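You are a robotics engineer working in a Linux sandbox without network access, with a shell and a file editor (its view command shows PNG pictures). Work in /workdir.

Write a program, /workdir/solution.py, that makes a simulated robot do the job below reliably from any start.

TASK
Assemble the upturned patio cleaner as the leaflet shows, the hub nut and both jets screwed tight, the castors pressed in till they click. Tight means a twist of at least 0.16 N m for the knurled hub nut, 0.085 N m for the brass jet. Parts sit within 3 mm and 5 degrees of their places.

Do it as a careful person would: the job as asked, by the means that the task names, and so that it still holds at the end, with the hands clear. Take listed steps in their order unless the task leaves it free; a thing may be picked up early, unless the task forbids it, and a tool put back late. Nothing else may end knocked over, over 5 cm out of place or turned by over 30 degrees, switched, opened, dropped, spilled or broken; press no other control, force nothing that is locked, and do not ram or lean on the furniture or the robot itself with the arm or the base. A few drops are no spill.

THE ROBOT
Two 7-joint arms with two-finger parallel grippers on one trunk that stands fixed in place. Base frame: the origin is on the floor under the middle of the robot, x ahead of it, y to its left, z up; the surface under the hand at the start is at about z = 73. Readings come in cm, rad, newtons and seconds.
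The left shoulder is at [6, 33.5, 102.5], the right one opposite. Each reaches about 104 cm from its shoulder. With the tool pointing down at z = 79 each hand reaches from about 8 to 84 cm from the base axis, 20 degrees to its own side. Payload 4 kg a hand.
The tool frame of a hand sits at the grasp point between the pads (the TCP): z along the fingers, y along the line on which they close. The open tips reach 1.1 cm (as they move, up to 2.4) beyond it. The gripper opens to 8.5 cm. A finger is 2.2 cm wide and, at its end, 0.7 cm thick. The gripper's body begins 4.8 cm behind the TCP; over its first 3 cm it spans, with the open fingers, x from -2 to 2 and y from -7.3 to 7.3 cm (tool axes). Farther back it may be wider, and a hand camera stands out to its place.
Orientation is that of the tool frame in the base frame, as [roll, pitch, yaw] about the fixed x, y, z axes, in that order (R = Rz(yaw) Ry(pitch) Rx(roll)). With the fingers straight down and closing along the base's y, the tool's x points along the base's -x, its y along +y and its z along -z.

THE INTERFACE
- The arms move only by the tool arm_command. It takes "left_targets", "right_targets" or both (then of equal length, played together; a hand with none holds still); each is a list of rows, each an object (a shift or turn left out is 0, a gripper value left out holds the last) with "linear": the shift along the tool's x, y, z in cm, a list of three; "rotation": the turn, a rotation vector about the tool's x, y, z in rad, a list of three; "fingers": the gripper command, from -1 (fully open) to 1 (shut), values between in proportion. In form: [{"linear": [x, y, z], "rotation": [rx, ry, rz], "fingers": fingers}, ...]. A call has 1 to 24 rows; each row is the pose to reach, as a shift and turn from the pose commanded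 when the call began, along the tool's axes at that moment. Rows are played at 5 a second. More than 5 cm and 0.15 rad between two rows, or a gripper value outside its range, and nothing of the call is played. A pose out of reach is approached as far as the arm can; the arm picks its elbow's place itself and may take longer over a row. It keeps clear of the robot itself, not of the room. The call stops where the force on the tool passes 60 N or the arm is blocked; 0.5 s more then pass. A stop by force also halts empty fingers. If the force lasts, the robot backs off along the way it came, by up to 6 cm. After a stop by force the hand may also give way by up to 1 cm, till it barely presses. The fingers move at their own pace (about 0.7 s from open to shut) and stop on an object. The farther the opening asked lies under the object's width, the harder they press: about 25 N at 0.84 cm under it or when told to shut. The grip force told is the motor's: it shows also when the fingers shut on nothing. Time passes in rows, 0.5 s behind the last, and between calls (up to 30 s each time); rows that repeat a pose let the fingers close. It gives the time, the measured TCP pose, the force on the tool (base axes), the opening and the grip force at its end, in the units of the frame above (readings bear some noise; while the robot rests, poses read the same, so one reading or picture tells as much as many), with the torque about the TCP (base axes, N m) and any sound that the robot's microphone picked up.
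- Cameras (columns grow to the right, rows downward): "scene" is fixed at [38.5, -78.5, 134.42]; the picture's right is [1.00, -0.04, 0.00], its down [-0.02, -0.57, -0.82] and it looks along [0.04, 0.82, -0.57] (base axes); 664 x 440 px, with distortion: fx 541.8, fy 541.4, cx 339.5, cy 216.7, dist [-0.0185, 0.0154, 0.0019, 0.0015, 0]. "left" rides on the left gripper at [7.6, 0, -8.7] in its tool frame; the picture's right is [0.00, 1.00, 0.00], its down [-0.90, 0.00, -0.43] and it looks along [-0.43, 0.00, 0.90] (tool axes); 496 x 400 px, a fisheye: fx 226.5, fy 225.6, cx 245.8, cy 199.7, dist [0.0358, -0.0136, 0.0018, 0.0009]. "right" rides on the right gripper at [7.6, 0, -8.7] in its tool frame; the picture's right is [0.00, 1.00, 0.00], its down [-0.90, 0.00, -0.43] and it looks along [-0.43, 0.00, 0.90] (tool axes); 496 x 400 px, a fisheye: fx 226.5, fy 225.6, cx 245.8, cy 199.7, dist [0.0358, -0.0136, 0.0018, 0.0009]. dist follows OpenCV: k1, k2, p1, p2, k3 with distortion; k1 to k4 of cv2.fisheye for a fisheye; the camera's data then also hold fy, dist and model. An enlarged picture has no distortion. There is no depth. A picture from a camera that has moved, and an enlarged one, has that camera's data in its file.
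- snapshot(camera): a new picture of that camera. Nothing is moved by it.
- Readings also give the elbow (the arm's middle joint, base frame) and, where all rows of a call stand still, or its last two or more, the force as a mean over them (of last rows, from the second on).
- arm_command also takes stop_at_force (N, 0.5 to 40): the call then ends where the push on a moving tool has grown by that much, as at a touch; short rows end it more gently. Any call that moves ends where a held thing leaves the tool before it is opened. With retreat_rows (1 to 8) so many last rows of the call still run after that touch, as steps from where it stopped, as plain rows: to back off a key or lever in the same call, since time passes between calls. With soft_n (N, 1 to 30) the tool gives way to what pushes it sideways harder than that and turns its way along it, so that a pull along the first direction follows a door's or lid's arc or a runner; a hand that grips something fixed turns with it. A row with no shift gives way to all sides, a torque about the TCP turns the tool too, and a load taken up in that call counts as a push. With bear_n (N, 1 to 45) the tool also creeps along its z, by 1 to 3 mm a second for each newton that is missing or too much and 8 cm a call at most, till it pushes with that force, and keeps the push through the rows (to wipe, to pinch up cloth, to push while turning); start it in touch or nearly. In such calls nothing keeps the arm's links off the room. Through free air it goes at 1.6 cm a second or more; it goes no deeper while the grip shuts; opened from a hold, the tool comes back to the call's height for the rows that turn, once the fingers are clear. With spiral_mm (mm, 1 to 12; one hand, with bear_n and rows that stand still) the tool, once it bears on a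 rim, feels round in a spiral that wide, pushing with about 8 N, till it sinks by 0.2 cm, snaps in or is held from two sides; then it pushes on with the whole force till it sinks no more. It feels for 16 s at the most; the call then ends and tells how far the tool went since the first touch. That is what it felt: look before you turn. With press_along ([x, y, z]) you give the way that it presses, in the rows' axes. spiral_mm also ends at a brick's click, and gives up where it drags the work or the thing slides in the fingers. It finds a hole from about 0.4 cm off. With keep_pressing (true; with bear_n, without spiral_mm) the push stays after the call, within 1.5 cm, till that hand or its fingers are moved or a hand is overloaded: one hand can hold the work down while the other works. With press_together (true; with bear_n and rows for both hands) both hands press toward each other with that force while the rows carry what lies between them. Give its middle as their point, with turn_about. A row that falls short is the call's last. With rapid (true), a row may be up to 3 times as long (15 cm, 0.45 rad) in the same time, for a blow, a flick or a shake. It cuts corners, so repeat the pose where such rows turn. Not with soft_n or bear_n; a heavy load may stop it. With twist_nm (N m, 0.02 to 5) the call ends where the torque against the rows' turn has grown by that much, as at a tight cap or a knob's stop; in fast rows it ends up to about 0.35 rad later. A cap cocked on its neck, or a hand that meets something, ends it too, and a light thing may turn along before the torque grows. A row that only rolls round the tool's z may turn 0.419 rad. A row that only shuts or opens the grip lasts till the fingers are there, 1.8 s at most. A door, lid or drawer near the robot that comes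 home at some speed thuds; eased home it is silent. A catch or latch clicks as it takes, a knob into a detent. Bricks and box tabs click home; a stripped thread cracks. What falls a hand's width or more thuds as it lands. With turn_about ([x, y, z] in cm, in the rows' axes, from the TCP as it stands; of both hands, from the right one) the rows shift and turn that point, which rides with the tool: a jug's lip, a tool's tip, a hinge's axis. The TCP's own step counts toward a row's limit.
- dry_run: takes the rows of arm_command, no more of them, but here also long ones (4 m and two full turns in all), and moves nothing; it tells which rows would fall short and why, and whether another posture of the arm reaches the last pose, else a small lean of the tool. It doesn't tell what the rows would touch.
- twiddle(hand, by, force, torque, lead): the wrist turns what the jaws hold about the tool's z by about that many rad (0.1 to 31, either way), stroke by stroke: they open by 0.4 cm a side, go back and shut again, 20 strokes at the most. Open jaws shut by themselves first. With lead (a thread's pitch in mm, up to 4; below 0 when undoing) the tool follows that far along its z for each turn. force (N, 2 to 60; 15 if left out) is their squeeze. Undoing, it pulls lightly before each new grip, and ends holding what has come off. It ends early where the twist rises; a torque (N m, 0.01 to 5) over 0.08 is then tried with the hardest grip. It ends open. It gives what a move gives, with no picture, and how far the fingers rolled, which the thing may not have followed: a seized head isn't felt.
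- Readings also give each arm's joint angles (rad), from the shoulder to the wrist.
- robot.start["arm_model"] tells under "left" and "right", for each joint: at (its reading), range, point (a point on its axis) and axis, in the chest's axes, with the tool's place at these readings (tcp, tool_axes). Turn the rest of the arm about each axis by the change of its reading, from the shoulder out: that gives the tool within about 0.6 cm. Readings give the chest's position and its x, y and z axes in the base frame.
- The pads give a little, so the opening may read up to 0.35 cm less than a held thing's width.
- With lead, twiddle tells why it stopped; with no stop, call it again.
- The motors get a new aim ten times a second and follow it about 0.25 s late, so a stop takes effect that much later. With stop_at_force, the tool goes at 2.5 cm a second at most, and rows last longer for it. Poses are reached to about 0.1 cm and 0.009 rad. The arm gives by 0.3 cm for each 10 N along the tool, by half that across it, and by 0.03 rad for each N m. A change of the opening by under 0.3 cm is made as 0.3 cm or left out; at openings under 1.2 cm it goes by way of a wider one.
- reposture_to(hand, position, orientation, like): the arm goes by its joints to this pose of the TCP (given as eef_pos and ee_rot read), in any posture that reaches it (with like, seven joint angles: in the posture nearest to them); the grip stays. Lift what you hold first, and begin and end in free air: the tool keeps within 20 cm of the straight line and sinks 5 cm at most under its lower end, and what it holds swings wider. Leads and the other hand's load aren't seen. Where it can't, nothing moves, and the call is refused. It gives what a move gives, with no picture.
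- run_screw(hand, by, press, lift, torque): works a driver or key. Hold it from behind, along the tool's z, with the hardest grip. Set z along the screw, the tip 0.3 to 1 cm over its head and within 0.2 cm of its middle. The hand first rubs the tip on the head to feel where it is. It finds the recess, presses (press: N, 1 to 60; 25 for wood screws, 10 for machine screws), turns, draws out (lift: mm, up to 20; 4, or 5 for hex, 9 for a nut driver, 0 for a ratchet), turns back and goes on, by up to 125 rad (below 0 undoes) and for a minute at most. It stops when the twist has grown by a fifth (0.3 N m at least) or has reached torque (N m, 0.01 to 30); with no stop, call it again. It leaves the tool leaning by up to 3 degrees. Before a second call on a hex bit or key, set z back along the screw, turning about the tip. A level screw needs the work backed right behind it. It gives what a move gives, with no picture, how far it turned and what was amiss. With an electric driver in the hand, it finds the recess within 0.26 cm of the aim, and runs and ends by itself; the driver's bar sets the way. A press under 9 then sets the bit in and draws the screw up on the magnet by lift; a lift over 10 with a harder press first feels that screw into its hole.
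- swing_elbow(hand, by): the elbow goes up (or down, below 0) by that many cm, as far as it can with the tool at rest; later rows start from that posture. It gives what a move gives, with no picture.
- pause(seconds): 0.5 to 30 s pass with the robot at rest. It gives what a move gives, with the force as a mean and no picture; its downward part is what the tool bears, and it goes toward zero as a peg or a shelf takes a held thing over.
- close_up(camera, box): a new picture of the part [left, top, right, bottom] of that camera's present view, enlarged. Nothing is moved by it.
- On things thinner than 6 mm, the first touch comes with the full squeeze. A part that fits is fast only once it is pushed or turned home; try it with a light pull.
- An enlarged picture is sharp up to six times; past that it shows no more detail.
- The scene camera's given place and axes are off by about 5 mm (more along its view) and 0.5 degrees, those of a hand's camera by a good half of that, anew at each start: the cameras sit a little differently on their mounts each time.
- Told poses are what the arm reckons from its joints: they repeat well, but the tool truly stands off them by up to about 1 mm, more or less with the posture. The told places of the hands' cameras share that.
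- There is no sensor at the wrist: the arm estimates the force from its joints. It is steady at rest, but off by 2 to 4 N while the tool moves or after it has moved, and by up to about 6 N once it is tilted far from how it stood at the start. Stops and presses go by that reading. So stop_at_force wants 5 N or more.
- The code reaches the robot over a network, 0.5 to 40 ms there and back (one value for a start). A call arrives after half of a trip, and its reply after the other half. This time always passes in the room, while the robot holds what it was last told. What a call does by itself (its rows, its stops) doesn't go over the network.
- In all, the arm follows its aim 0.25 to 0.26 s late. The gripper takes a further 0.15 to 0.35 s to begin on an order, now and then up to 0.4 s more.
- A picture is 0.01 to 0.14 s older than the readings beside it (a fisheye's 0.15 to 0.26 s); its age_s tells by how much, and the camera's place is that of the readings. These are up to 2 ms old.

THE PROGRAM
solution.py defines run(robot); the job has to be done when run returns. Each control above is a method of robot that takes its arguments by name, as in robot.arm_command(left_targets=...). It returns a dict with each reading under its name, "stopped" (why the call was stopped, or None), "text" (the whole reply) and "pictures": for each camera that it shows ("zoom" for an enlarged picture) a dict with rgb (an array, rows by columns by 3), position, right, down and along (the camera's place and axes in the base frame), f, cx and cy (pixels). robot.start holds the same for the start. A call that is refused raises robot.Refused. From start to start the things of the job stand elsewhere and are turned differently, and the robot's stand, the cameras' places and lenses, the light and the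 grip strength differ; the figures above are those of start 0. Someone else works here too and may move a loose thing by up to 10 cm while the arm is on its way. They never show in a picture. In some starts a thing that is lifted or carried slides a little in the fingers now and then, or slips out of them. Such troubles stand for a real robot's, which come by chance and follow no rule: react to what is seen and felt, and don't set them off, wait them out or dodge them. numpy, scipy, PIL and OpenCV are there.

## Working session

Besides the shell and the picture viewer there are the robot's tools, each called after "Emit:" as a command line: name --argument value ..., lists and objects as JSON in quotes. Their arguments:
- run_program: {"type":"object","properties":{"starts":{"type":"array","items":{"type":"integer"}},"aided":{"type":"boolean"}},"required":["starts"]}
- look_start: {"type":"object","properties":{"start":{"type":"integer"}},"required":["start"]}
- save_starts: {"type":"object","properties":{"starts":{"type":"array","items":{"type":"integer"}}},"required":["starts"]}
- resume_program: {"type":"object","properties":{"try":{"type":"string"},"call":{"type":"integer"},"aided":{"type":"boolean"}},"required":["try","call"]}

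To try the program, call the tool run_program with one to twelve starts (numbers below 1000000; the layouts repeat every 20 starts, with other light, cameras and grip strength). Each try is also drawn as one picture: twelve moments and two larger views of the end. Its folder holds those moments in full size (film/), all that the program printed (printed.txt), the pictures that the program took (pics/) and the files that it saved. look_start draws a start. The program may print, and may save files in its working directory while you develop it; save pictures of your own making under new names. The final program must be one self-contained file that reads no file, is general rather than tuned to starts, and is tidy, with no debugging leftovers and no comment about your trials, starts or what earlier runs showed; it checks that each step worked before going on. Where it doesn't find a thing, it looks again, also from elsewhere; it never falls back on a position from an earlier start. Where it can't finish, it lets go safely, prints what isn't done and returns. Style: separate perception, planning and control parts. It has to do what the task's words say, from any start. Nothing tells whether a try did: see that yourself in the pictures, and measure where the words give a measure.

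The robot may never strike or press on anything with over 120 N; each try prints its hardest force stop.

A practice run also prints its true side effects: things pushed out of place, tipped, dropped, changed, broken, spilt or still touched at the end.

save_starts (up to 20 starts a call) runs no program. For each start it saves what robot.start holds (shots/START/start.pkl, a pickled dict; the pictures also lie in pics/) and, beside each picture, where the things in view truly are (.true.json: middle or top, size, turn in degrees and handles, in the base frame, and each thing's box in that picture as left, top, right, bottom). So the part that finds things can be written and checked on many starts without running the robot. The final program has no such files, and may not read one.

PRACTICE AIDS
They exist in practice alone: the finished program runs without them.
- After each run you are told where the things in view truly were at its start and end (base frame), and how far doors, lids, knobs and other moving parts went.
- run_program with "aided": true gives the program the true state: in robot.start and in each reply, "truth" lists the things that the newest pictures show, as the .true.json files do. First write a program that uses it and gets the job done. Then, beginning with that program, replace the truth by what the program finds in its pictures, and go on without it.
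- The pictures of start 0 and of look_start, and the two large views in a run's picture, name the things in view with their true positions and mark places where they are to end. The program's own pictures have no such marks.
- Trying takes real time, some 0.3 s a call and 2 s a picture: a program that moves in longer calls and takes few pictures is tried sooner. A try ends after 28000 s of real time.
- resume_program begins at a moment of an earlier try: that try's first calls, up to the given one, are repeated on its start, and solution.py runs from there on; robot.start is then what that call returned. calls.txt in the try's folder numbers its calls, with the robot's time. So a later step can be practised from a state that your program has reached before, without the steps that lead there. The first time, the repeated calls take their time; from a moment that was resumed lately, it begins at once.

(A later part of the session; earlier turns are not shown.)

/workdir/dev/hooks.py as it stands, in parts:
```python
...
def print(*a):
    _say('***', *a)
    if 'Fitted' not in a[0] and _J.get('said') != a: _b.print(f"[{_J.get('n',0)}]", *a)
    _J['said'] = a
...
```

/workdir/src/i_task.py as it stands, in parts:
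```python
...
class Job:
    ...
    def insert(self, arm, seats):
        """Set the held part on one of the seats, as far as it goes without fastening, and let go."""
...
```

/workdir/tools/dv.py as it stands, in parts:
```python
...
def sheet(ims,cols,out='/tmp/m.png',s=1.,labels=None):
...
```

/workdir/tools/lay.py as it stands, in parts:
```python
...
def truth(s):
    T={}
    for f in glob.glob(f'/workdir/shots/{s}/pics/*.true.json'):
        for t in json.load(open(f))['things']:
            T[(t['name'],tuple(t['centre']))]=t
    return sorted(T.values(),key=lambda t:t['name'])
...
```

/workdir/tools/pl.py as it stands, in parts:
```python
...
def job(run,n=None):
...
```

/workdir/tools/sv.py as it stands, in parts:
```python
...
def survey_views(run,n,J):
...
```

```bash
cd /workdir; cat src/i_task*
```

```text
# ======================================================================================
# The job
# ======================================================================================

SURVEY_HEIGHT = 98.0
STATIONS = {"left": [(35, 31), (59, 31), (59, 11), (35, 11)], "right": [(35, -28), (59, -28), (59, -9), (35, -9)]}
SURVEY_SHIFTS = [(0, 0), (-3, 4), (-1, -4)]
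SETBACKS_ALLOWED = 4


class Job:
    def __init__(self, robot):
        self.link = Link(robot)
        self.arms = [Arm(self.link, side) for side in STATIONS]
        self.bench = Bench()
        self.done = set()
        self.seen = set()
        self.searched = set()
        self.touched_up = set()
        self.clicks_before = {}
        self.surveys = 0
        self.stale = True
        self.errand = None

    # Getting about

    def park(self, arm):
        if not arm.parked:
            self.cross(arm, pointing_down((32, arm.sign * 50, 104), math.pi))
            arm.parked = True

    def cross(self, arm, target):
        route = Planner(self.bench).route(arm, target)
        if route is None:
            raise Setback(f"the {arm.side} arm can't reach its pose", changed=False)
        arm.cross(*route, target)

    def lift(self, arm):
        """Rise until the hand and its load are above the deck and all on it."""
        arm.rise(TABLE + HOVER - apply(arm.pose, arm.bulk)[:, 2].min())

    def travel(self, arm, target):
        """Go to a pose over the table, with the other arm out of the way."""
        for other in self.arms:
            if other is not arm:
                self.lift(other)
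                self.park(other)
        self.errand = arm, target
        if math.hypot(*difference(arm.pose, target)[:2]) < 1.5 and angle_between(arm.pose, target) < 0.2:
            arm.reach(target)
            return
        self.lift(arm)
        spare = max(0.0, TABLE + HOVER - apply(target, arm.bulk)[:, 2].min())
        self.cross(arm, raised(target, spare))
        if spare > 0.3:
            arm.reach(target)

    # Looking

    def survey(self):
        """Look over the whole table, each time from other places."""
        offset = SURVEY_SHIFTS[self.surveys % len(SURVEY_SHIFTS)]
        self.surveys += 1
        wide, close = [], []
        for arm in sorted(self.arms, key=lambda arm: arm.parked):
            for station in STATIONS[arm.side]:
                below = np.r_[np.add(station, offset), TABLE]
                self.travel(arm, pointing_down((below[0] - EYE[0], below[1], SURVEY_HEIGHT), math.pi))
                if not arm.load:
                    arm.set_gap(OPEN)
                    if arm.mount_match < 0.88:
                        arm.calibrate()
                wide.append(arm.look(below, 18.5))
                close += [arm.look(below + corner, 9.0) for corner in grid((-6.5, 6.5), (-5.5, 5.5), [0.0])]
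                for view in wide[-1:] + close[-4:] if arm.load else ():
                    view.paint(view.clear, apply(arm.held.pose, arm.load.kind.shape.cloud[::7]), 0, 0.4)
        missing = [seat.kind for step in STEPS for seat in step if seat not in self.bench.fitted]
        for arm in self.arms:
            if arm.load:
                missing.remove(arm.load.kind)
        self.searched.clear()
        if not self.bench.update(wide, close, {kind: missing.count(kind) for kind in missing}):
            raise Setback("the deck isn't to be seen")
        self.stale = False

    def look_at_part(self, arm, part, afresh):
        """Bring a loose part's pose up to date from where the hand is; afresh, all its poses are weighed anew."""
        kind = part.kind
        view = arm.look(part.middle, kind.radius + 1.8)
        screens = [thing.screen for thing in self.bench.things if thing is not part and thing.away(part.middle) < 20]
        seen = settle(kind, part.pose, [view], screens, (0.2, 0.12, 0.07, 0.04, 0.025, 0.02))
        if afresh or seen.score < 0.6:
            tile = np.r_[part.middle[:2], self.bench.ground(part.middle)]
            for rival in search(kind, [*kind.rests, *kind.perches, *kind.falls], [view], [tile], 1.5, screens)[:1]:
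                seen = rival if rival.score > seen.score + 0.03 else seen
        if seen.score < 0.5:
            self.bench.mirages.append(part)
            raise Setback(f"the {kind.name} isn't where it was seen")
        part.pose, part.score = seen.pose, seen.score

    def look_in_hand(self, arm):
        held = arm.held
        seen = find_held(held.kind, held.pose, arm.pose, arm.look(held.middle, min(held.kind.radius + 1.0, 6.0)))
        if seen.score < 0.35:
            raise Setback(f"the {held.kind.name} can't be made out in the fingers", changed=False)
        arm.load.grasp.tool = inverse(seen.pose) @ arm.pose

    def look_at_seat(self, arm, seat):
        """Bring the deck's pose up to date, as this arm sees it at a seat; gives the close picture."""
        bench = self.bench
        screens = [arm.held.screen] if arm.load else []
        if not bench.follow_deck(arm.look((bench.deck.pose + bench.home(seat))[:3, 3] / 2, 14.0), screens):
            raise Setback("the deck isn't where it was seen")
        view = arm.look(bench.home(seat)[:3, 3] + UP, 3.8)
        screens.append((Shape(BOWL), bench.deck.pose))
        if seat in bench.fitted:
            screens.append(bench.part_on(seat).screen)
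        place = bench.place(seat)[:3, 3]
        for reach in (0.3, 1.0):
            pose, score = find_near(bench.assembly(seat), bench.deck.pose, place, view, screens, reach)
            if score > 0.4:
                bench.deck.pose = shift(*apply(pose, place) - bench.home(seat)[:3, 3]) @ bench.deck.pose
                bench.vote_on_key(pose, view, screens)
                return view
            if seat in bench.fitted:
                return view
        raise Setback(f"the {seat.kind.name}'s seat can't be made out")

    def inspect(self, arm, seat):
        """Look how the part stands on its seat, and note that; gives its height over its place."""
        bench = self.bench
        view = self.look_at_seat(arm, seat)
        screens = [(Shape(BOWL, *bench.assembly(seat).solids), bench.deck.pose)]
        seen = find_seated(seat, bench.home(seat), heading(bench.fitted.pop(seat)[:3, 0]), view, screens)
        if seen.score < 0.4:
            raise Missing(f"the {seat.kind.name} isn't on its seat")
        stance = inverse(bench.home(seat)) @ seen.pose
        if math.hypot(*stance[:2, 3]) > 0.35 or stance[2, 3] > seat.slack + 0.35 or lean(stance) > 0.15:
            bench.loose.append(seen)
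            raise Setback(f"the {seat.kind.name} doesn't sit right", changed=False)
        yaw = 0.0 if seat.kind is BAR else heading(stance[:3, 0])
        bench.fitted[seat] = shift(z=np.clip(stance[2, 3], 0, seat.slack)) @ turn(z=yaw)
        self.seen.add(seat)
        return stance[2, 3]

    def visit(self, seat):
        """Go and inspect a seat."""
        over = self.bench.home(seat)[:3, 3] + (seat.kind.radius if seat.kind is CASTOR else 0.0) * UP + 6.0 * UP
        arm, _ = self.come_over(seat, [pointing_down(over, index * math.pi / 6) for index in range(12)], 4.0)
        arm.set_gap(4.0)
        self.inspect(arm, seat)

    def look_for_strays(self, seats):
        """Look whether a part stands on a seat unnoticed, if one is missing or was lost there; tells whether so."""
        loose = [part for part in self.bench.loose if part.kind is seats[0].kind]
        for seat in seats:
            if seat not in self.searched and (seat in self.clicks_before or len(loose) < len(seats)):
                self.searched.add(seat)
                self.seen.discard(seat)
                self.clicks_before.setdefault(seat, self.link.clicks)
                self.bench.fitted[seat] = np.eye(4)
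                with contextlib.suppress(Missing):
                    self.visit(seat)
                    return True
        return False

    # Handling

    def choose(self, seats):
        """A loose part for one of these seats, and the goals of its next move."""
        parts = [part for part in self.bench.loose if part.kind is seats[0].kind]
        if not parts:
            raise Setback(f"no {seats[0].kind.name} is to be seen")
        goals = seat_goals(self.bench, seats)
        planners = [(Planner(self.bench, part, seats), part) for part in parts]
        options = [(planner.transfer(self.arms, part, goals), goals) for planner, part in planners]
        for planner, part in planners:
            if not any(move and move.cost < 4.5 for move, _ in options):
                options.append(planner.detour(self.arms, part, goals))
        options = [(move, goals) for move, goals in options if move]
        if not options:
            raise Setback(f"there is no way to take the {seats[0].kind.name}")
        return min(options, key=lambda option: option[0].cost)

    def pick(self, move, goals, seats):
        """Close in on a part, looking on the way, and take it."""
        arm, part = move.arm, move.part
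        heights = [HOVER, 3.0]
        for _ in range(6):
            aimed = part.pose @ move.grasp.tool
            self.travel(arm, raised(aimed, heights[0]))
            high = heights.pop(0) == HOVER
            arm.set_gap(OPEN if high else move.grasp.width + move.grasp.spare)
            self.look_at_part(arm, part, afresh=high)
            move = Planner(self.bench, part, seats).transfer([arm], part, goals)
            if move is None:
                raise Setback(f"the {part.kind.name} lies otherwise than planned for", changed=False)
            tool = part.pose @ move.grasp.tool
            if distance(tool, aimed) > 1.5 or angle_between(tool, aimed) > 0.2:
                heights = [HOVER, 3.0]
            if not heights:
                break
        else:
            raise Setback(f"the {part.kind.name} doesn't look the same twice")
        arm.set_gap(move.grasp.width + move.grasp.spare)
        arm.reach(raised(tool, 2.0))
        if arm.line(tool, 0.4, touch=7.0):
            if distance(arm.pose, tool) > 0.35:
                raise Setback(f"a finger met something at the {part.kind.name}")
            arm.line(raised(arm.pose, 0.15))
        centred = arm.pose @ shift(y=(inverse(arm.pose) @ tool)[1, 3])
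        grasp = dataclasses.replace(move.grasp, tool=inverse(part.pose) @ centred)
        arm.set_gap(0.0)
        if not -0.45 < arm.gap - grasp.width < 0.3:
            raise Setback(f"the fingers missed the {part.kind.name}")
        self.bench.loose.remove(part)
        arm.load = Load(part.kind, grasp, part.pose)
        self.lift(arm)
        return arm

    def let_go(self, arm):
        """Open the fingers a little, and rise clear of the part."""
        arm.set_gap(arm.gap + 1.1)
        arm.rise(4.0)

    def lay_down(self, arm, goals):
        """Put the held part on the table, in one of these poses if it can be."""
        goal, cost = Planner(self.bench).placing(arm, arm.load.grasp, goals)
        pose = goal.pose if np.isfinite(cost) else arm.load.origin
        tool = pose @ arm.load.grasp.tool
        self.travel(arm, raised(tool, HOVER))
        if not any(arm.line(raised(tool, height), touch=8.0) for height in (3.0, 1.5)):
            arm.line(raised(tool, -0.05), 0.2, touch=6.0)
        self.bench.loose.append(Thing(arm.load.kind, pose))
        self.let_go(arm)

    def aim(self, arm, seats):
        """Carry the held part to just over a seat, looking at both on the way; gives the goal."""
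        def best_goal():
            goal, cost = Planner(self.bench, seats=seats).placing(arm, arm.load.grasp, seat_goals(self.bench, seats))
            if not np.isfinite(cost):
                raise Setback(f"the {arm.load.kind.name} can't be fitted as it is held", changed=False)
            return goal

        goal, near = best_goal(), False
        for _ in range(6):
            seats = [goal.seat]
            aimed = goal.pose @ arm.load.grasp.tool
            self.travel(arm, raised(aimed, goal.seat.entry + 2.0 if near else TABLE + HOVER - goal.pose[2, 3]))
            self.look_in_hand(arm)
            self.look_at_seat(arm, goal.seat)
            goal = best_goal()
            tool = goal.pose @ arm.load.grasp.tool
            if near and distance(tool, aimed) < 0.4 and angle_between(tool, aimed) < 0.1:
                return goal
            near = distance(tool, aimed) < 1.5 and angle_between(tool, aimed) < 0.2
        raise Setback(f"the {arm.load.kind.name} can't be lined up with its seat", changed=False)

    def insert(self, arm, seats):
        """Set the held part on one of the seats, as far as it goes without fastening, and let go."""
        goal = self.aim(arm, seats)
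        seat, home = goal.seat, goal.pose @ arm.load.grasp.tool

        def height():
            return arm.pose[2, 3] - home[2, 3] - seat.slack

        self.clicks_before[seat] = self.link.clicks
        self.seen.discard(seat)
        self.searched.add(seat)
        arm.reach(raised(home, seat.entry + 0.35), 1.0)
        arm.line(raised(home, seat.slack - 0.15), 0.1 if seat.twist else 0.25, touch=6.0)
        if not seat.twist:
            for spiral in (None, 4.0, 4.0, 4.0):
                if height() > 0.3:
                    arm.bear(9.0, 3 if spiral else 14, spiral)
            if height() > 0.3:
                raise Setback(f"the {seat.kind.name} doesn't go onto its seat", changed=False)
            if seat.kind is not CASTOR:
                arm.bear(15.0, 8)
        self.bench.fitted[seat] = inverse(self.bench.home(seat)) @ arm.held.pose
        self.let_go(arm)
        return seat

    def come_over(self, seat, tools, gap, spare=0.0):
        """Bring a hand over a fitted part, above the cheapest of these tool poses; gives the arm and its index."""
        planner = Planner(self.bench, seats=[seat])
        costs = np.array([planner.costs(arm, tools, gap, spare) + arm.parked for arm in self.arms])
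        if not np.isfinite(costs.min()):
            raise Setback(f"no hand can get at the {seat.kind.name}", changed=False)
        side, index = np.unravel_index(costs.argmin(), costs.shape)
        self.travel(self.arms[side], raised(tools[index], 5.0))
        return self.arms[side], index

    def screw(self, seat):
        """Screw a part down until its twist is reached."""
        bench, width = self.bench, seat.kind.grips[0].width
        height = (0.9 if seat.kind is JET else 0.4) + tip_depth(width)

        def tools():
            yaw = heading(bench.part_on(seat).pose[:3, 0])
            return [pointing_down(bench.home(seat)[:3, 3] + height * UP, yaw + side * math.pi / 3) for side in range(6)]

        for _ in range(6):
            arm, _ = self.come_over(seat, tools(), width, 1.2)
            self.inspect(arm, seat)
            tool = min(tools(), key=lambda tool: angle_between(tool, arm.pose))
            arm.set_gap(width + 1.2)
            arm.reach(raised(tool, 2.5))
            for _ in range(3):
                arm.reach(frame(tool[:3, 3], arm.pose), 0.5, touch=8.0)
                tight = arm.twiddle(7.0, seat.twist) and arm.twiddle(1.0, seat.twist)
                arm.set_gap(width + 1.2)
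                if tight:
                    break
            arm.rise(5.0)
            if self.inspect(arm, seat) < 0.22 and tight:
                return
        raise Setback(f"the {seat.kind.name} doesn't screw down", changed=False)

    def swivel(self, seat):
        """Turn a castor that stands in its socket, by its wheel's faces, till it trails as the leaflet shows."""
        bench, width = self.bench, 1.26

        def tool(yaw):
            pose = bench.part_on(seat).pose
            return pointing_down(pose[:3, 3] + (WHEEL[2, 3] + 0.7 + tip_depth(width)) * UP, heading(pose[:3, 0]) + yaw)

        def error():
            return wrap(trailing_yaw(bench.deck) - heading(bench.fitted[seat][:3, 0]))

        for _ in range(3):
            if abs(error()) < 0.05:
                return
            arm, side = self.come_over(seat, [tool(0.0), tool(math.pi)], width + 1.2)
            self.inspect(arm, seat)
            start, sweep = tool(side * math.pi), error()
            room = arm.kinematics.limits[6] - arm.joints[6]
            sweep = np.clip(sweep, 0.15 - room[1], -0.15 - room[0])
            arm.set_gap(width + 1.2)
            arm.reach(raised(start, 1.5))
            arm.reach(start, 0.5, touch=8.0)
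            arm.set_gap(width - 0.3)
            for _ in range(2):
                arm.line(arm.pose @ turn(z=-sweep / 2), touch=15.0)
            bench.fitted[seat] = bench.fitted[seat] @ turn(z=sweep)
            self.let_go(arm)
            self.inspect(arm, seat)

    def press(self, seat):
        """Press a castor's wheel with the shut fingers until it clicks."""
        def tool(yaw):
            top = apply(self.bench.part_on(seat).pose, (-0.6, 0, WHEEL[2, 3] + 1.5))
            return pointing_down(top + tip_depth(0.0) * UP, yaw)

        angles = np.arange(12) * math.pi / 6
        arm, index = self.come_over(seat, [raised(tool(yaw), 0.2) for yaw in angles], 0.0)
        arm.set_gap(4.0)
        self.inspect(arm, seat)
        for force in (30.0, 37.0, 44.0):
            arm.set_gap(0.0)
            arm.reach(raised(tool(angles[index]), 0.6), 1.0)
            arm.line(raised(tool(angles[index]), -0.3), 0.15, touch=6.0)
            arm.bear(force, 16)
            arm.reach(raised(tool(angles[index]), 5.0), touch=None)
            arm.set_gap(4.0)
            if self.inspect(arm, seat) < 0.25 and self.link.clicks > self.clicks_before[seat]:
                return
        raise Setback("the castor doesn't click", changed=False)

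    def centre_bar(self, seat):
        """Shut the fingers on the bar's tube where it should be, which takes up its play on the key."""
        bench = self.bench

        def tools():
            middle = bench.deck.pose @ seat.place
            return [pointing_down(apply(middle, (x, 0, 0.1 + tip_depth(1.0))), heading(middle[:3, 0]) + yaw)
                    for x in (-5.0, 5.0) for yaw in (0.0, math.pi)]

        for _ in range(2):
            if abs(bench.bar_play) < 0.025:
                return
            arm, index = self.come_over(seat, [raised(tool, 1.5) for tool in tools()], 3.2)
            arm.set_gap(3.2)
            self.look_at_seat(arm, seat)
            arm.reach(raised(tools()[index], 2.5))
            arm.reach(tools()[index], 0.5, touch=8.0)
            arm.set_gap(0.9)
            self.let_go(arm)
            self.lift(arm)
            self.look_at_seat(arm, seat)

    # The steps

    def once(self, touch_up, seat):
        """Make one attempt at something that the job can do without."""
        if seat not in self.touched_up:
            self.touched_up.add(seat)
            touch_up(seat)

    def advance(self, step):
        """Do the next piece of work on one of the leaflet's steps."""
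        started = [seat for seat in step if seat in self.bench.fitted and seat not in self.done]
        if not started:
            seats = [seat for seat in step if seat not in self.done]
            if self.look_for_strays(seats):
                return
            move, goals = self.choose(seats)
            arm = self.pick(move, goals, seats)
            if move.goal.seat is None:
                self.lay_down(arm, goals)
                return
            started = [self.insert(arm, seats)]
            self.inspect(arm, started[0])
        seat = started[0]
        if seat not in self.seen:
            self.visit(seat)
        if seat.twist:
            self.screw(seat)
            if seat.kind is JET and self.done.union([seat]).issuperset(step):
                self.once(self.centre_bar, STEPS[2][0])
        elif seat.kind is CASTOR:
            self.once(self.swivel, seat)
            self.press(seat)
        self.done.add(seat)
        print(f"Fitted: {seat.kind.name}")

    def raise_hands(self):
        """Let go of what a hand has no hold on, and rise clear of the table."""
        for arm in self.arms:
            if not arm.load and arm.pose[2, 3] < TABLE + HOVER and arm.gap > 0.5:
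                arm.set_gap(arm.gap + 0.6)
            self.lift(arm)

    def empty_hands(self):
        for arm in self.arms:
            if arm.load:
                kind = arm.load.kind
                spots = Planner(self.bench).free_spots(kind, arm.load.origin[:3, 3])
                goals = [Goal(shift(*spot) @ rest) for spot in spots[:3] for rest in kind.rests[::3]]
                self.lay_down(arm, goals or [Goal(arm.load.origin)])

    def work(self):
        """Take the steps in their order, recovering from setbacks while there is hope."""
        upset = False
        for step in STEPS:
            setbacks = 0
            for _ in range(8 * len(step) + SETBACKS_ALLOWED):
                if self.done.issuperset(step) or setbacks > SETBACKS_ALLOWED:
                    break
                try:
                    if upset:
                        self.raise_hands()
                    if self.stale:
                        self.survey()
                    self.empty_hands()
                    upset, self.errand = False, None
                    self.advance(step)
                except Setback as setback:
                    print(f"Setback: {setback}")
                    if self.errand:
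                        self.errand[0].mishaps.append(self.errand[1])
                    setbacks, upset = setbacks + 1, True
                    self.stale |= setback.changed
            if not self.done.issuperset(step):
                return

    def finish(self):
        """Leave the hands empty and clear, and tell what isn't done."""
        for tidy in (self.raise_hands, self.empty_hands, self.raise_hands,
                     *(functools.partial(self.park, arm) for arm in self.arms)):
            try:
                tidy()
            except Setback as setback:
                print(f"Setback: {setback}")
        missing = [seat.kind.name for step in STEPS for seat in step if seat not in self.done]
        print(f"Not done: {', '.join(missing)}" if missing else "The patio cleaner is assembled.")


def run(robot):
    job = Job(robot)
    try:
        job.work()
    finally:
        job.finish()
```

```bash
cd /workdir; cat dev/hooks.py; cat tools/res.py tools/sv.py tools/pl.py tools/lg.sh tools/sub.py; ls runs | tail -20
```

```text
# ---- development hooks ----
import time as _time, pickle as _pickle, builtins as _b, os as _os
np.set_printoptions(suppress=True, precision=2, linewidth=200)
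_J = {}
_log = open('log.txt', 'w')
def _say(*a):
    j = _J.get('job'); _b.print(f"[{_J.get('n',0)} {j.link.readings['clock'] if j else 0:.0f}s c{_time.process_time()-_J.setdefault('t0',_time.process_time()):.0f}]", *a, file=_log, flush=True)
def print(*a):
    _say('***', *a)
    if 'Fitted' not in a[0] and _J.get('said') != a: _b.print(f"[{_J.get('n',0)}]", *a)
    _J['said'] = a
def _wrap(owner, name, after):
    f = getattr(owner, name) if owner is not None else globals()[name]
    def g(*a, **k):
        r = f(*a, **k); after(r, *a, **k); return r
    if owner is None: globals()[name] = g
    else: setattr(owner, name, g)
def _draw(tag, view, shape, pose, screens=()):
    im = np.ascontiguousarray(view.rgb[:, :, ::-1]).copy()
    p, _ = visible_edges(shape, pose, view, 0.1, screens)
    for u in view.project(apply(pose, p)) if len(p) else (): cv2.circle(im, (int(round(u[0])), int(round(u[1]))), 1, (0, 255, 255), -1)
    cv2.putText(im, f"{_J.get('n',0)} {tag}", (3, 14), 0, .5, (255, 0, 255), 1)
    cv2.imwrite(f"v{_J.get('n',0):04d}_{tag.split()[0]}.jpg", im, [1, 80])
def _init(r, job, robot): _J['job'] = job
_wrap(Job, '__init__', _init)
_T = {}
def _truth(r):
    j = _J.get('job')
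    for t in r.get('truth') or ():
        p = t.get('centre'); n = t['name']
        if p is None or not any(w in n for w in ('deck', 'bearing', 'collar', 'spray', 'hub nut', 'castor', 'brass jet')): continue
        if j and any(a.load and np.linalg.norm(a.held.middle - p) < 2.5 for a in j.arms): continue
        L = _T.setdefault(n, []); p = np.array(p)
        if not any(np.linalg.norm(p - q) < 0.35 for q in L):
            L.append(p)
            if _J.get('n', 0) > 66: _say('   TRUE', n, p, t.get('yaw'), 'tilt', t.get('tilt'))
def _call(r, link, control, **k):
    _J['n'] = _J.get('n', 0) + 1
    _truth(r)
    extra = [l for l in r['text'].split('\n') if not l.startswith(('left_', 'right_', 'clock', 'chest')) and 'joints allow' not in l and l.strip()]
    side = k.get('hand') or ('left' if 'left_targets' in k else 'right')
    if control == 'twiddle' or 'bear_n' in k or (control != 'close_up' and (r.get('stopped') or any('heard' in l for l in extra))):
        _say('  ', control, {a: b for a, b in k.items() if a in ('bear_n', 'spiral_mm', 'stop_at_force', 'by')}, r[side + '_eef_pos'], 'F', r[side + '_wrist_force'], 'gap', r[side + '_finger_gap'], ' | '.join(extra)[:330])
_wrap(Link, 'call', _call)
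def _update(r, b, wide, close, wanted):
    _say('survey', r, 'votes', round(b.key_votes, 2), *[f"\n      {t.kind.name} {t.middle[0]:.1f},{t.middle[1]:.1f},{t.middle[2]:.1f} {math.degrees(heading(t.pose[:3,0])):.0f} s{t.score:.2f}" for t in b.things if t.score != 1])
    _pickle.dump(dict(things=[(t.kind.name, t.pose, t.score) for t in b.things], clutter=b.clutter.astype(np.float16), mounts={a.side: a.mount for a in _J['job'].arms}), open(f"bench{_J['n']}.pkl", 'wb'))
_wrap(Bench, 'update', _update)
_wrap(Arm, 'calibrate', lambda r, a: _say('mount', a.side, difference(a.mount, np.eye(4))[:3], round(a.mount_match, 2)))
def _tilt(T): return f"tilt {math.degrees(math.acos(min(1, -T[2,2]))):.0f}{'u' if T[2,0]>0 else 'd'} camyaw {math.degrees(heading(T[:3,0])):.0f}"
def _choose(r, job, seats):
    m = r[0]; _say('CHOOSE', m.part.kind.name, m.part.middle, m.arm.side, f'cost {m.cost:.2f} w{m.grasp.width:.2f} grasp {m.grasp.cost:.2f} spare {m.grasp.spare}', 'pick', _tilt(m.part.pose @ m.grasp.tool), 'place', _tilt(m.goal.pose @ m.grasp.tool), m.goal.pose[:3, 3], 'seat' if m.goal.seat else 'STOPOVER')
_wrap(Job, 'choose', _choose)
_last = {}
def _look(r, arm, *a, **k): _last['view'] = r
_wrap(Arm, 'look', _look)
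_lap = Job.look_at_part
def _look_at_part(job, arm, part, afresh):
    before = part.pose.copy()
    try: _lap(job, arm, part, afresh)
    finally:
        _say(' part', part.kind.name, f's{part.score:.2f}', difference(part.pose @ shift(*part.kind.middle), before @ shift(*part.kind.middle))); _draw('part ' + part.kind.name, _last['view'], part.kind.shape, part.pose)
Job.look_at_part = _look_at_part
def _held(r, kind, expected, tool, view):
    d = difference(inverse(tool) @ r.pose @ shift(*kind.middle), inverse(tool) @ expected @ shift(*kind.middle))
    _say(' held', f's{r.score:.2f}', d, 'gap', [a.gap for a in _J['job'].arms if a.load]); _draw(f'held {r.score:.2f}', view, kind.shape, r.pose)
_wrap(None, 'find_held', _held)
def _near(r, shape, expected, pivot, view, screens, reach):
    _say(' seat', f's{r[1]:.2f}', difference(r[0] @ shift(*pivot), expected @ shift(*pivot)), f'deckz {r[0][2,3]:.2f}', _J.get('deck', '')); _draw(f'seat {r[1]:.2f}', view, shape, r[0], screens)
_wrap(None, 'find_near', _near)
_fd = Bench.follow_deck
def _follow(b, view, screens):
    before = b.deck.pose.copy(); r = _fd(b, view, screens)
    _J['deck'] = f'| deck s{b.deck.score:.2f} {difference(b.deck.pose, before)[[0,1,2,5]]} play {math.degrees(b.bar_play):.1f}'
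    if b.deck.score < 0.5: _draw(f'deck {b.deck.score:.2f}', view, Shape(BOWL, *b.assembly().solids), b.deck.pose, screens); _say(_J['deck'])
    return r
Bench.follow_deck = _follow
def _seated(r, seat, home, yaw, view, screens):
    st = inverse(home) @ r.pose
    _say(' stance', seat.kind.name, st[:3, 3], f'lean {lean(st):.3f} yaw {math.degrees(heading(st[:3,0])):.0f} s{r.score:.2f}'); _draw('stance', view, seat.kind.shape, r.pose, screens)
_wrap(None, 'find_seated', _seated)
_lg = Job.let_go
def _let_go(job, arm):
    if arm.load:
        for seat, p in job.bench.fitted.items():
            if seat not in job.done: _say(' release', p[:3, 3], 'F', arm.reading('wrist_force'))
    _lg(job, arm)
Job.let_go = _let_go
_SEATS = [s for st in STEPS for s in st]
_KINDS = {k.name: k for k in (DECK, RACK, BEARING, COLLAR, BAR, NUT, JET, CASTOR)}
def _dump(job):
    b = job.bench; ix = _SEATS.index
    if b.deck is None: return
    _pickle.dump(dict(things=[(t.kind.name, t.pose, float(t.score)) for t in [b.deck, *b.rack, *b.loose]], clutter=b.clutter[::2, ::2].astype(np.float16),
        mounts={a.side: a.mount for a in job.arms}, parked={a.side: a.parked for a in job.arms}, fitted={ix(s): p for s, p in b.fitted.items()}, done=[ix(s) for s in job.done],
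        votes=b.key_votes, play=b.bar_play, start=_J.get('start')), open(f"state{_J['n']}.pkl", 'wb'))
def _restore(job, d):
    b = job.bench; b.clutter = d['clutter'].astype(np.float32).repeat(2, 0).repeat(2, 1); b.key_votes = d['votes']; b.bar_play = d['play']
    for name, pose, score in d['things']:
        t = Thing(_KINDS[name], pose, score)
        if t.kind is DECK: b.deck = t
        elif t.kind is RACK: b.rack = [t]
        else: b.loose.append(t)
    b.fitted = {_SEATS[i]: p for i, p in d['fitted'].items()}; job.done = {_SEATS[i] for i in d['done']}; job.stale = False; job.seen = set(b.fitted); job.clicks_before = {s: 0 for s in b.fitted}; job.surveys = 1
    for a in job.arms: a.mount, a.mount_match, a.parked = d['mounts'][a.side], 1.0, d['parked'][a.side]
_adv = Job.advance
def _advance(job, step):
    _dump(job); return _adv(job, step)
Job.advance = _advance
def _keep_start(r, job, robot):
    s = dict(robot.start); s.pop('truth', None)
    s['pictures'] = {k: {**p, 'rgb': np.zeros((*p['rgb'].shape[:2], 0), np.uint8)} for k, p in s['pictures'].items()}
    _J['start'] = s
_wrap(Job, '__init__', _keep_start)
_lc = Link.call
def _link_call(link, control, **k):
    try: return _lc(link, control, **k)
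    except Setback:
        if control == 'reposture_to': _say('  REFUSED', np.array(k['position']), np.array(k['orientation']), 'like', np.array(k.get('like', 0)), 'from', link.readings[k['hand'] + '_joint angles'], link.readings[k['hand'] + '_eef_pos'])
        raise
Link.call = _link_call
# res.py RUN N [body.py] : build a solution that resumes from stateN.pkl (or the bench pkl before N)
import sys,glob,pickle,base64,zlib,os,numpy as np
run,n=sys.argv[1],int(sys.argv[2]); D=f'/workdir/runs/{run}/'
num=lambda f,t:int(f.split(t)[-1][:-4])
fs=[f for f in glob.glob(D+'state*.pkl') if num(f,'state')<=n]
if fs: d=pickle.load(open(max(fs,key=lambda f:num(f,'state')),'rb'))
else:
    sys.path.insert(0,'/workdir/tools'); import pl
    k=max(num(f,'bench') for f in glob.glob(D+'bench*.pkl') if num(f,'bench')<=n); J=pl.job(run,k); b=J.bench
    S=[s for st in pl.STEPS for s in st]; s=dict(J.link.readings); s.pop('truth',None)
    s['pictures']={k:{**p,'rgb':np.zeros((*p['rgb'].shape[:2],0),np.uint8)} for k,p in s['pictures'].items()}
    d=dict(things=[(t.kind.name,t.pose,float(t.score)) for t in [b.deck,*b.rack,*b.loose]],clutter=b.clutter[::2,::2].astype(np.float16),mounts={a.side:a.mount for a in J.arms},parked={a.side:False for a in J.arms},fitted={S.index(s):p for s,p in b.fitted.items()},done=[S.index(s) for s in J.done],votes=1,play=0,start=s)
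body=open(sys.argv[3]).read() if len(sys.argv)>3 else 'def body(job):\n    try: job.work()\n    finally: job.finish()\n'
open('/tmp/extra.py','w').write(f'''
import base64 as _64, zlib as _z
_D = _pickle.loads(_z.decompress(_64.b64decode({base64.b64encode(zlib.compress(pickle.dumps(d)))!r})))
{body}
def run(robot):
    import types
    now = robot.start
    job = Job(types.SimpleNamespace(start=_D['start']))
    job.link.robot = robot; job.link.readings = now if 'left_eef_pos' in now else robot.pause(seconds=0.5)
    _J['n'] = {n}
    _restore(job, _D)
    body(job)
''')
os.system('sh /workdir/tools/build.sh dev /tmp/extra.py')
# offline survey on the pictures of a run: sv.py RUN N
import sys; sys.path.insert(0,'/workdir/tools')
from pl import *
import json,cv2
def survey_views(run,n,J):
    ns=sorted(int(f.split('bench')[1][:-4]) for f in glob.glob(f'/workdir/runs/{run}/bench*.pkl')); k=min(range(len(ns)),key=lambda i:abs(ns[i]-n))
    gs=[]
    for f in sorted(glob.glob(f'/workdir/runs/{run}/pics/*_zoom.json'),key=lambda f:int(f.split('/')[-1].split('_')[0])):
        j=json.load(open(f)); j['file']=f[:-5]+'.png'
        if gs and np.linalg.norm(np.subtract(gs[-1][0]['position'],j['position']))<.3: gs[-1].append(j)
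        else: gs.append([j])
    gs=[g[-5:] for g in gs if len(g)>=5 and g[0]['position'][2]>106 and abs(g[0]['along'][0]+.43)<.02][8*k:8*k+8]
    for g in gs:
        for j in g: j['rgb']=cv2.imread(j['file'])[:,:,::-1]
    wide,close=[],[]
    for g in gs:
        arm=J.arms[0] if g[0]['position'][1]>1 else J.arms[1]
        tool=pointing_down(np.array(g[0]['position'])-(7.6,0,8.7),math.pi)
        V=[View(j,arm.mount,[apply(tool,c) for c in hand_corners(8.5)]) for j in g]; wide.append(V[0]); close+=V[1:]
    return wide,close
if __name__=='__main__':
  for a in sys.argv[1:]:
    run,n=a.split(':'); n=int(n); J=job(run,n); b=J.bench; wide,close=survey_views(run,n,J); t=time.time()
    old=list(b.loose); missing=[s.kind for st in STEPS for s in st if s not in b.fitted]
    b.update(wide,close,{k:missing.count(k) for k in missing})
    print(a,len(wide),f'{time.time()-t:.0f}s deck {b.deck.score:.2f}',' '.join(f"{p.kind.name.split()[-1]} {p.score:.2f}"+('' if any(o.kind is p.kind and o.away(p.middle)<.5 for o in old) else f' NEW{p.middle}') for p in b.loose), 'LOST',[(o.kind.name,o.middle,round(o.score,2)) for o in old if not any(o.kind is p.kind and o.away(p.middle)<.5 for p in b.loose)])
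import sys,glob,pickle,types,time,math,numpy as np
sys.path.insert(0,'/workdir/tools')
np.set_printoptions(suppress=True,precision=2,linewidth=200)
M=types.ModuleType('sol'); sys.modules['sol']=M
for f in sorted(glob.glob('/workdir/src/*.py')): exec(compile(open(f).read(),f,'exec'),M.__dict__)
globals().update({k:v for k,v in M.__dict__.items() if not k.startswith('__')})
KINDS={k.name:k for k in M.__dict__.values() if isinstance(k,Kind) and k is not ROUND_OF_DECK}
def job(run,n=None):
    s=int(run.split('start')[1])%20
    fs=sorted(glob.glob(f'/workdir/runs/{run}/bench*.pkl'),key=lambda f:int(f.split('bench')[1][:-4]))
    f=fs[0] if n is None else min(fs,key=lambda f:abs(int(f.split('bench')[1][:-4])-n))
    d=pickle.load(open(f,'rb'))
    J=Job(types.SimpleNamespace(start=pickle.load(open(f'/workdir/shots/{s}/start.pkl','rb'))))
    b=J.bench; b.clutter=d['clutter'].astype(np.float32)
    for name,pose,score in d['things']:
        t=Thing(KINDS[name],pose,score)
        if name=='deck': b.deck=t
        elif name=='castor rack': b.rack=[t]
        elif score==1:
            seat=min((s for st in STEPS for s in st if s.kind is t.kind),key=lambda s:distance(b.home(s),pose))
            b.fitted[seat]=inverse(b.home(seat))@pose; J.done.add(seat)
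        else: b.loose.append(t)
    for a in J.arms: a.mount=d['mounts'][a.side]
    return J
def tl(T): return f"tilt {math.degrees(math.acos(np.clip(-T[2,2],-1,1))):.0f}{'u' if T[2,0]>0 else 'd'} yaw {math.degrees(heading(T[:3,0])):.0f}"
# lg.sh DIR FROM TO
awk -v a=$2 -v b=$3 '{ if (match($0,/^\[[0-9]+/)) n=substr($0,2,RLENGTH-1)+0; if (n>=a && n<=b) print }' /workdir/runs/$1/log.txt | sed 's/stopped in row \([0-9]*\) ([a-z]* hand): the force on the tool changed.*/TOUCH r\1/; s/the twist at the wrist rose to the torque asked for/TIGHT/; s/arm_command //; s/stop_at_force/sf/; s/ \+/ /g; s/ [0-9]*s c[-0-9]*\]/]/' | cut -c1-${4:-200}
def sub(path,*pairs):
    import glob
    path=glob.glob(f'/workdir/src/{path}_*.py')[0] if len(path)==1 else path
    s=open(path).read()
    for a,b in zip(pairs[::2],pairs[1::2]):
        assert s.count(a)==1,(s.count(a),a)
        s=s.replace(a,b)
    open(path,'w').write(s)
016_start2
016_start3
016_start4
016_start5
017_start0
017_start1
017_start2
017_start4
017_start6
017_start7
017_start8
017_start9
018_start4
019_start9
020_start20
020_start21
020_start24
020_start25
020_start27
020_start28
```

```bash
cd /workdir; cat tools/lay.py tools/dv.py; ls runs/020_start27 | head -30; sh tools/lg.sh 020_start27 0 175 170 | head -70
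```

```text
import json,glob,pickle
def truth(s):
    T={}
    for f in glob.glob(f'/workdir/shots/{s}/pics/*.true.json'):
        for t in json.load(open(f))['things']:
            T[(t['name'],tuple(t['centre']))]=t
    return sorted(T.values(),key=lambda t:t['name'])
if __name__=='__main__':
  for s in range(20):
    d=pickle.load(open(f'shots/{s}/start.pkl','rb'))
    print('--',s,d['left_eef_pos'],d['right_eef_pos'],d['left_ee_rot'],d['chest position'],d['pictures']['scene']['position'], d['pictures']['left']['f'],d['pictures']['left']['rgb'].shape,d['pictures']['left']['model'])
    o=''
    for t in truth(s):
        if t['name'] in('patio cleaner deck','ball bearing','seal collar','spray bar','knurled hub nut','castor','brass jet','grease tin'):
            o+=f"{t['name'].split()[-1]} {t['centre']} y{t['yaw']:.0f} t{t['tilt']}; "
    print(o)
import pickle,glob,sys,time
def load(*names):
    g={}
    for n in names: exec(compile(open(glob.glob(f'/workdir/src/{n}_*.py')[0]).read(),n,'exec'),g)
    return g
import numpy as np,cv2
def overlay(G,view,items,up=1,col=(0,255,255),sp=0.08):
    im=np.ascontiguousarray(np.clip(view.rgb,0,255).astype(np.uint8)[:,:,::-1])
    if up!=1: im=cv2.resize(im,None,fx=up,fy=up,interpolation=cv2.INTER_CUBIC)
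    for it in items:
        sh,pose=it[:2]
        p,t=G['visible_edges'](sh,pose,view,sp,it[2] if len(it)>2 else ())
        for u in (view.project(G['apply'](pose,p))+.5)*up-.5: cv2.circle(im,(int(round(u[0])),int(round(u[1]))),0 if up<2 else 1,col,-1)
    return im
def sheet(ims,cols,out='/tmp/m.png',s=1.,labels=None):
    h=max(i.shape[0] for i in ims);w=max(i.shape[1] for i in ims);o=[]
    for k,i in enumerate(ims):
        z=np.zeros((h,w,3),np.uint8);z[:i.shape[0],:i.shape[1]]=i
        if s!=1: z=cv2.resize(z,None,fx=s,fy=s,interpolation=cv2.INTER_AREA)
        if labels: cv2.putText(z,str(labels[k]),(3,14),0,.45,(0,255,255))
        o.append(z)
    while len(o)%cols:o.append(o[0]*0)
    cv2.imwrite(out,np.vstack([np.hstack(o[i:i+cols]) for i in range(0,len(o),cols)]))
bench216.pkl
bench290.pkl
bench355.pkl
bench421.pkl
bench65.pkl
calls.txt
film
film.png
log.txt
pics
printed.txt
solution.py
state128.pkl
state150.pkl
state216.pkl
state290.pkl
state355.pkl
state421.pkl
state65.pkl
state96.pkl
v0065_seat.jpg
v0069_part.jpg
v0073_part.jpg
v0081_held.jpg
v0083_seat.jpg
v0086_held.jpg
v0088_seat.jpg
v0096_seat.jpg
v0096_stance.jpg
v0101_part.jpg
[7] mount left [-0.24 0.18 0.55] 0.96
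[39] mount right [-0.3 -0.22 0.32] 0.95
[65] seat s0.75 [-0.06 0.02 -0.04 -0. -0. -0. ] deckz 72.99 
[65] seat s0.76 [ 0.09 -0.12 0.09 -0.01 -0. -0. ] deckz 73.12 
[65] seat s0.67 [ 0.07 0.03 0.07 -0.01 0.01 -0. ] deckz 73.10 
[65] survey True votes 0.04 
 deck 44.5,1.1,75.9 1 s0.72 
 castor rack 41.9,-18.0,74.1 -0 s0.92 
 ball bearing 52.4,17.9,73.6 13 s0.78 
 blue collar 41.4,18.1,73.4 -0 s0.81 
 spray bar 35.4,24.6,73.6 -3 s0.71 
 hub nut 25.9,-16.6,73.7 0 s0.86 
 brass jet 26.7,-27.0,73.8 54 s0.59 
 brass jet 33.2,-13.4,73.8 110 s0.54 
 castor 25.6,-0.4,73.9 145 s0.77 
 castor 56.4,-26.4,73.9 30 s0.77 
 castor 48.2,-14.7,73.9 82 s0.73 
 castor 45.1,-23.3,73.9 153 s0.72
[65] CHOOSE ball bearing [52.35 17.94 73.62] right cost 1.80 w3.20 grasp 1.41 spare 1.4 pick tilt 0d camyaw -2 place tilt 0d camyaw 1 [44.48 1.15 74.24] seat
[69] part ball bearing s0.91 [-0.22 0. -0. 0. 0. 0.07]
[73] part ball bearing s0.85 [ 0.02 -0.04 -0. 0. 0. 0.06]
[81] held s0.93 [-0.05 0. 0.11 0. -0.01 0. ] gap [3.19]
[83] seat s0.85 [ 0.02 -0.02 0.02 0. 0. -0.01] deckz 73.01 | deck s0.69 [-0.11 -0.02 -0.05 -0. ] play 0.0
[86] held s0.93 [ 0.04 -0. 0.01 0. 0. 0. ] gap [3.19]
[88] seat s0.81 [ 0.01 -0.01 0.04 0. 0. 0. ] deckz 73.00 | deck s0.63 [ 0. -0. -0.05 0. ] play 0.0
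[91] {'bear_n': 15.0} [44.45, 1.11, 77.13] F [-4.6, -4.3, 14.0] gap 3.19 
[91] release [ 0.01 -0.01 -0.16] F [-4.6, -4.3, 14.0]
[92] TRUE ball bearing [44.5 1.2 74.8] 88.0 tilt 0
[96] seat s0.83 [ 0.03 -0.02 0.03 0. 0. 0. ] deckz 73.00 | deck s0.60 [-0.03 0.03 -0.04 -0. ] play 0.0
[96] stance ball bearing [ 0.01 0.03 -0.01] lean 0.001 yaw 15 s0.90
[96] *** Fitted: ball bearing
[96] CHOOSE blue collar [41.39 18.06 73.4 ] right cost 0.85 w2.80 grasp 1.05 spare 1.4 pick tilt 1d camyaw -30 place tilt 0d camyaw 1 [44.4 1.12 75.48] seat
[101] part blue collar s0.95 [-0.17 0.08 -0. 0. 0. 0.04]
[105] part blue collar s0.85 [ 0.01 -0.03 -0. -0. 0. 0. ]
[113] held s0.85 [-0.15 0.01 0.18 -0. -0.01 -0. ] gap [2.77]
[115] seat s0.83 [ 0.01 -0.02 0.03 -0. 0. 0. ] deckz 73.03 | deck s0.69 [ 0.02 0.01 -0. 0. ] play 0.0
[118] held s0.85 [-0.01 -0.04 0.1 0. -0. 0. ] gap [2.77]
[120] seat s0.84 [ 0.01 -0.01 0.02 -0. 0. -0. ] deckz 72.99 | deck s0.67 [ 0.02 0.01 -0.06 -0. ] play 0.0
[123] {'bear_n': 15.0} [44.46, 1.09, 78.23] F [-3.9, -2.7, 14.8] gap 2.77 
[123] release [-0.04 0.02 -0.05] F [-3.9, -2.7, 14.8]
[124] TRUE seal collar [44.5 1.2 75.9] -142.0 tilt 0
[128] seat s0.83 [-0. -0.03 0.03 0. 0. -0. ] deckz 73.01 | deck s0.64 [-0.01 0.03 -0.01 -0. ] play 0.0
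[128] stance blue collar [-0.01 0.03 -0.01] lean 0.007 yaw -15 s0.92
[128] *** Fitted: blue collar
[128] CHOOSE spray bar [35.37 24.55 73.59] left cost 4.16 w1.93 grasp 1.95 spare 1.4 pick tilt 0d camyaw 180 place tilt 0u camyaw -57 [50. 25. 73.] STOPOVER
[136] part spray bar s0.81 [-0.11 0.08 -0.03 0. -0. 0.01]
[140] part spray bar s0.70 [ 0.01 -0.02 -0. 0. 0. -0. ]
[144] TRUE spray bar [36.8 25.4 78.6] 170.0 tilt 36
[145] TRUE spray bar [40.8 23. 78.6] -129.0 tilt 36
[146] TRUE spray bar [48.4 25.8 78.6] -68.0 tilt 36
[148] {'sf': 8.0} [46.24, 31.55, 77.3] F [1.5, 0.2, 0.1] gap 2.01 TOUCH r2
[149] TRUE spray bar [48.8 24.6 74.5] -68.0 tilt 6
[150] CHOOSE spray bar [50. 25. 73.6] left cost 1.29 w2.28 grasp 1.14 spare 1.4 pick tilt 0d camyaw -60 place tilt 0u camyaw -179 [44.45 1.1 76.29] seat
[155] part spray bar s1.00 [0. 0. 0. 0. 0. 0.]
[155] *** Setback: the spray bar isn't where it was seen
```

```bash
cd /workdir; python3 - <<'E'
import sys; sys.path.insert(0,'tools')
from lay import *
for s in range(20):
    T=truth(s)
    print(s,[(t['name'],[round(v) for v in t.get('centre',t.get('top',[0,0,0]))[:2]],t.get('size')) for t in (T.values() if isinstance(T,dict) else T) if not any(w in t['name'] for w in ('deck','bearing','collar','spray','hub nut','castor','brass jet'))])
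E
```

```text
0 [('brown mailer right inner wall', [39, 34], None), ('cup seal', [50, -34], [2.8, 2.8, 0.8]), ('cup seal', [43, -34], [2.8, 2.8, 0.8]), ('grease tin', [54, 32], [5.0, 5.0, 1.7]), ('hollow dowel', [56, -34], [1.5, 1.5, 1.2])]
1 [('cup seal', [50, -24], [2.8, 2.8, 0.8]), ('cup seal', [43, -24], [2.8, 2.8, 0.8]), ('grease tin', [54, 42], [5.0, 5.0, 1.7]), ('hollow dowel', [56, -24], [1.5, 1.5, 1.2]), ('leaflet', [78, 2], [42.0, 19.3, 26.5])]
2 [('cup seal', [50, -34], [2.8, 2.8, 0.8]), ('cup seal', [43, -34], [2.8, 2.8, 0.8]), ('cup seal', [37, -34], [2.8, 2.8, 0.8]), ('hollow dowel', [56, -34], [1.5, 1.5, 1.2]), ('seal retainer', [50, -40], [3.2, 3.2, 1.0])]
3 [('brown mailer right back ear', [51, 46], None), ('brown mailer right inner wall', [44, 39], None), ('brown mailer right outer wall', [44, 45], None), ('brown mailer right wall top', [44, 42], None), ('grease tin', [58, 37], [5.0, 5.0, 1.7])]
4 [('brown mailer right inner wall', [34, 44], None), ('brown mailer right lid wing', [48, 52], None), ('grease tin', [48, 42], [5.0, 5.0, 1.7]), ('hollow dowel', [52, -24], [1.5, 1.5, 1.2]), ('leaflet', [74, 1], [42.0, 19.3, 26.5])]
5 [('brown mailer right back ear', [46, 51], None), ('brown mailer right inner wall', [39, 44], None), ('brown mailer right lid wing', [53, 52], None), ('brown mailer right wall top', [39, 47], None), ('grease tin', [54, 42], [5.0, 5.0, 1.7])]
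6 [('brown mailer right inner wall', [44, 44], None), ('cup seal', [42, -24], [2.8, 2.8, 0.8]), ('cup seal', [48, -24], [2.8, 2.8, 0.8]), ('cup seal', [55, -24], [2.8, 2.8, 0.8]), ('grease tin', [58, 42], [5.0, 5.0, 1.7])]
7 [('cup seal', [45, -34], [2.8, 2.8, 0.8]), ('hollow dowel', [52, -34], [1.5, 1.5, 1.2]), ('hollow dowel', [52, -40], [1.5, 1.5, 1.2]), ('seal retainer', [45, -40], [3.2, 3.2, 1.0]), ('seal retainer', [38, -41], [3.2, 3.2, 1.0])]
8 [('cup seal', [50, -39], [2.8, 2.8, 0.8]), ('cup seal', [43, -39], [2.8, 2.8, 0.8]), ('hollow dowel', [56, -39], [1.5, 1.5, 1.2]), ('hollow dowel', [56, -46], [1.5, 1.5, 1.2]), ('seal retainer', [50, -45], [3.2, 3.2, 1.0])]
9 [('cup seal', [50, -34], [2.8, 2.8, 0.8]), ('cup seal', [43, -34], [2.8, 2.8, 0.8]), ('grease tin', [54, 32], [5.0, 5.0, 1.7]), ('hollow dowel', [56, -34], [1.5, 1.5, 1.2]), ('hollow dowel', [56, -40], [1.5, 1.5, 1.2])]
10 [('cup seal', [50, -24], [2.8, 2.8, 0.8]), ('cup seal', [43, -24], [2.8, 2.8, 0.8]), ('hollow dowel', [56, -24], [1.5, 1.5, 1.2]), ('hollow dowel', [56, -30], [1.5, 1.5, 1.2]), ('seal retainer', [50, -30], [3.2, 3.2, 1.0])]
11 [('cup seal', [45, -39], [2.8, 2.8, 0.8]), ('grease tin', [48, 27], [5.0, 5.0, 1.7]), ('hollow dowel', [52, -39], [1.5, 1.5, 1.2]), ('hollow dowel', [52, -46], [1.5, 1.5, 1.2]), ('leaflet', [69, -3], [42.0, 19.3, 26.5])]
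12 [('cup seal', [50, -34], [2.8, 2.8, 0.8]), ('cup seal', [43, -34], [2.8, 2.8, 0.8]), ('cup seal', [37, -34], [2.8, 2.8, 0.8]), ('hollow dowel', [56, -34], [1.5, 1.5, 1.2]), ('seal retainer', [50, -40], [3.2, 3.2, 1.0])]
13 [('cup seal', [50, -24], [2.8, 2.8, 0.8]), ('cup seal', [43, -24], [2.8, 2.8, 0.8]), ('hollow dowel', [56, -24], [1.5, 1.5, 1.2]), ('hollow dowel', [56, -30], [1.5, 1.5, 1.2]), ('seal retainer', [50, -30], [3.2, 3.2, 1.0])]
14 [('brown mailer right inner wall', [39, 44], None), ('cup seal', [43, -24], [2.8, 2.8, 0.8]), ('cup seal', [50, -24], [2.8, 2.8, 0.8]), ('cup seal', [37, -24], [2.8, 2.8, 0.8]), ('grease tin', [54, 42], [5.0, 5.0, 1.7])]
15 [('cup seal', [50, -34], [2.8, 2.8, 0.8]), ('cup seal', [43, -34], [2.8, 2.8, 0.8]), ('cup seal', [37, -34], [2.8, 2.8, 0.8]), ('grease tin', [54, 32], [5.0, 5.0, 1.7]), ('hollow dowel', [56, -34], [1.5, 1.5, 1.2])]
16 [('brown mailer right inner wall', [44, 39], None), ('brown mailer right wall top', [44, 42], None), ('cup seal', [55, -29], [2.8, 2.8, 0.8]), ('cup seal', [48, -29], [2.8, 2.8, 0.8]), ('grease tin', [58, 37], [5.0, 5.0, 1.7])]
17 [('brown mailer right inner wall', [34, 34], None), ('brown mailer right lid wing', [48, 42], None), ('cup seal', [45, -34], [2.8, 2.8, 0.8]), ('grease tin', [48, 32], [5.0, 5.0, 1.7]), ('leaflet', [73, 6], [42.0, 19.3, 26.5])]
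18 [('brown mailer right inner wall', [44, 39], None), ('brown mailer right wall top', [44, 42], None), ('cup seal', [42, -29], [2.8, 2.8, 0.8]), ('cup seal', [48, -29], [2.8, 2.8, 0.8]), ('grease tin', [58, 37], [5.0, 5.0, 1.7])]
19 [('brown mailer right inner wall', [34, 34], None), ('cup seal', [45, -34], [2.8, 2.8, 0.8]), ('grease tin', [48, 32], [5.0, 5.0, 1.7]), ('hollow dowel', [52, -34], [1.5, 1.5, 1.2]), ('leaflet', [75, -8], [42.0, 19.3, 26.5])]
```

```bash
cd /workdir; cat > /tmp/c1.py <<'E'
import sys; sys.path.insert(0,'/workdir/tools')
from sv import *
from dv import sheet
run,n='020_start27',65
J=job(run,n); wide,close=survey_views(run,n,J)
ims=[]
for v in wide:
    im=np.ascontiguousarray(v.rgb[:,:,::-1]); ims.append(im)
print(ims[0].shape)
sheet(ims,4,s=0.55)
E
python3 /tmp/c1.py; ls runs | wc -l; ls runs/*/bench*.pkl | awk -F/ '{print $2}' | uniq -c | tr '\n' ' '; du -sh runs
```

```text
(496, 496, 3)
45
      1 015_start0       8 016_start0       9 016_start1       1 016_start2       8 016_start3       7 016_start4       8 016_start5       6 017_start0       6 017_start1       6 017_start2       1 017_start4       5 017_start6       5 017_start7       5 017_start8       4 017_start9       6 020_start20       4 020_start21       1 020_start24       4 020_start25       5 020_start27       1 020_start28 2.9G	runs
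```

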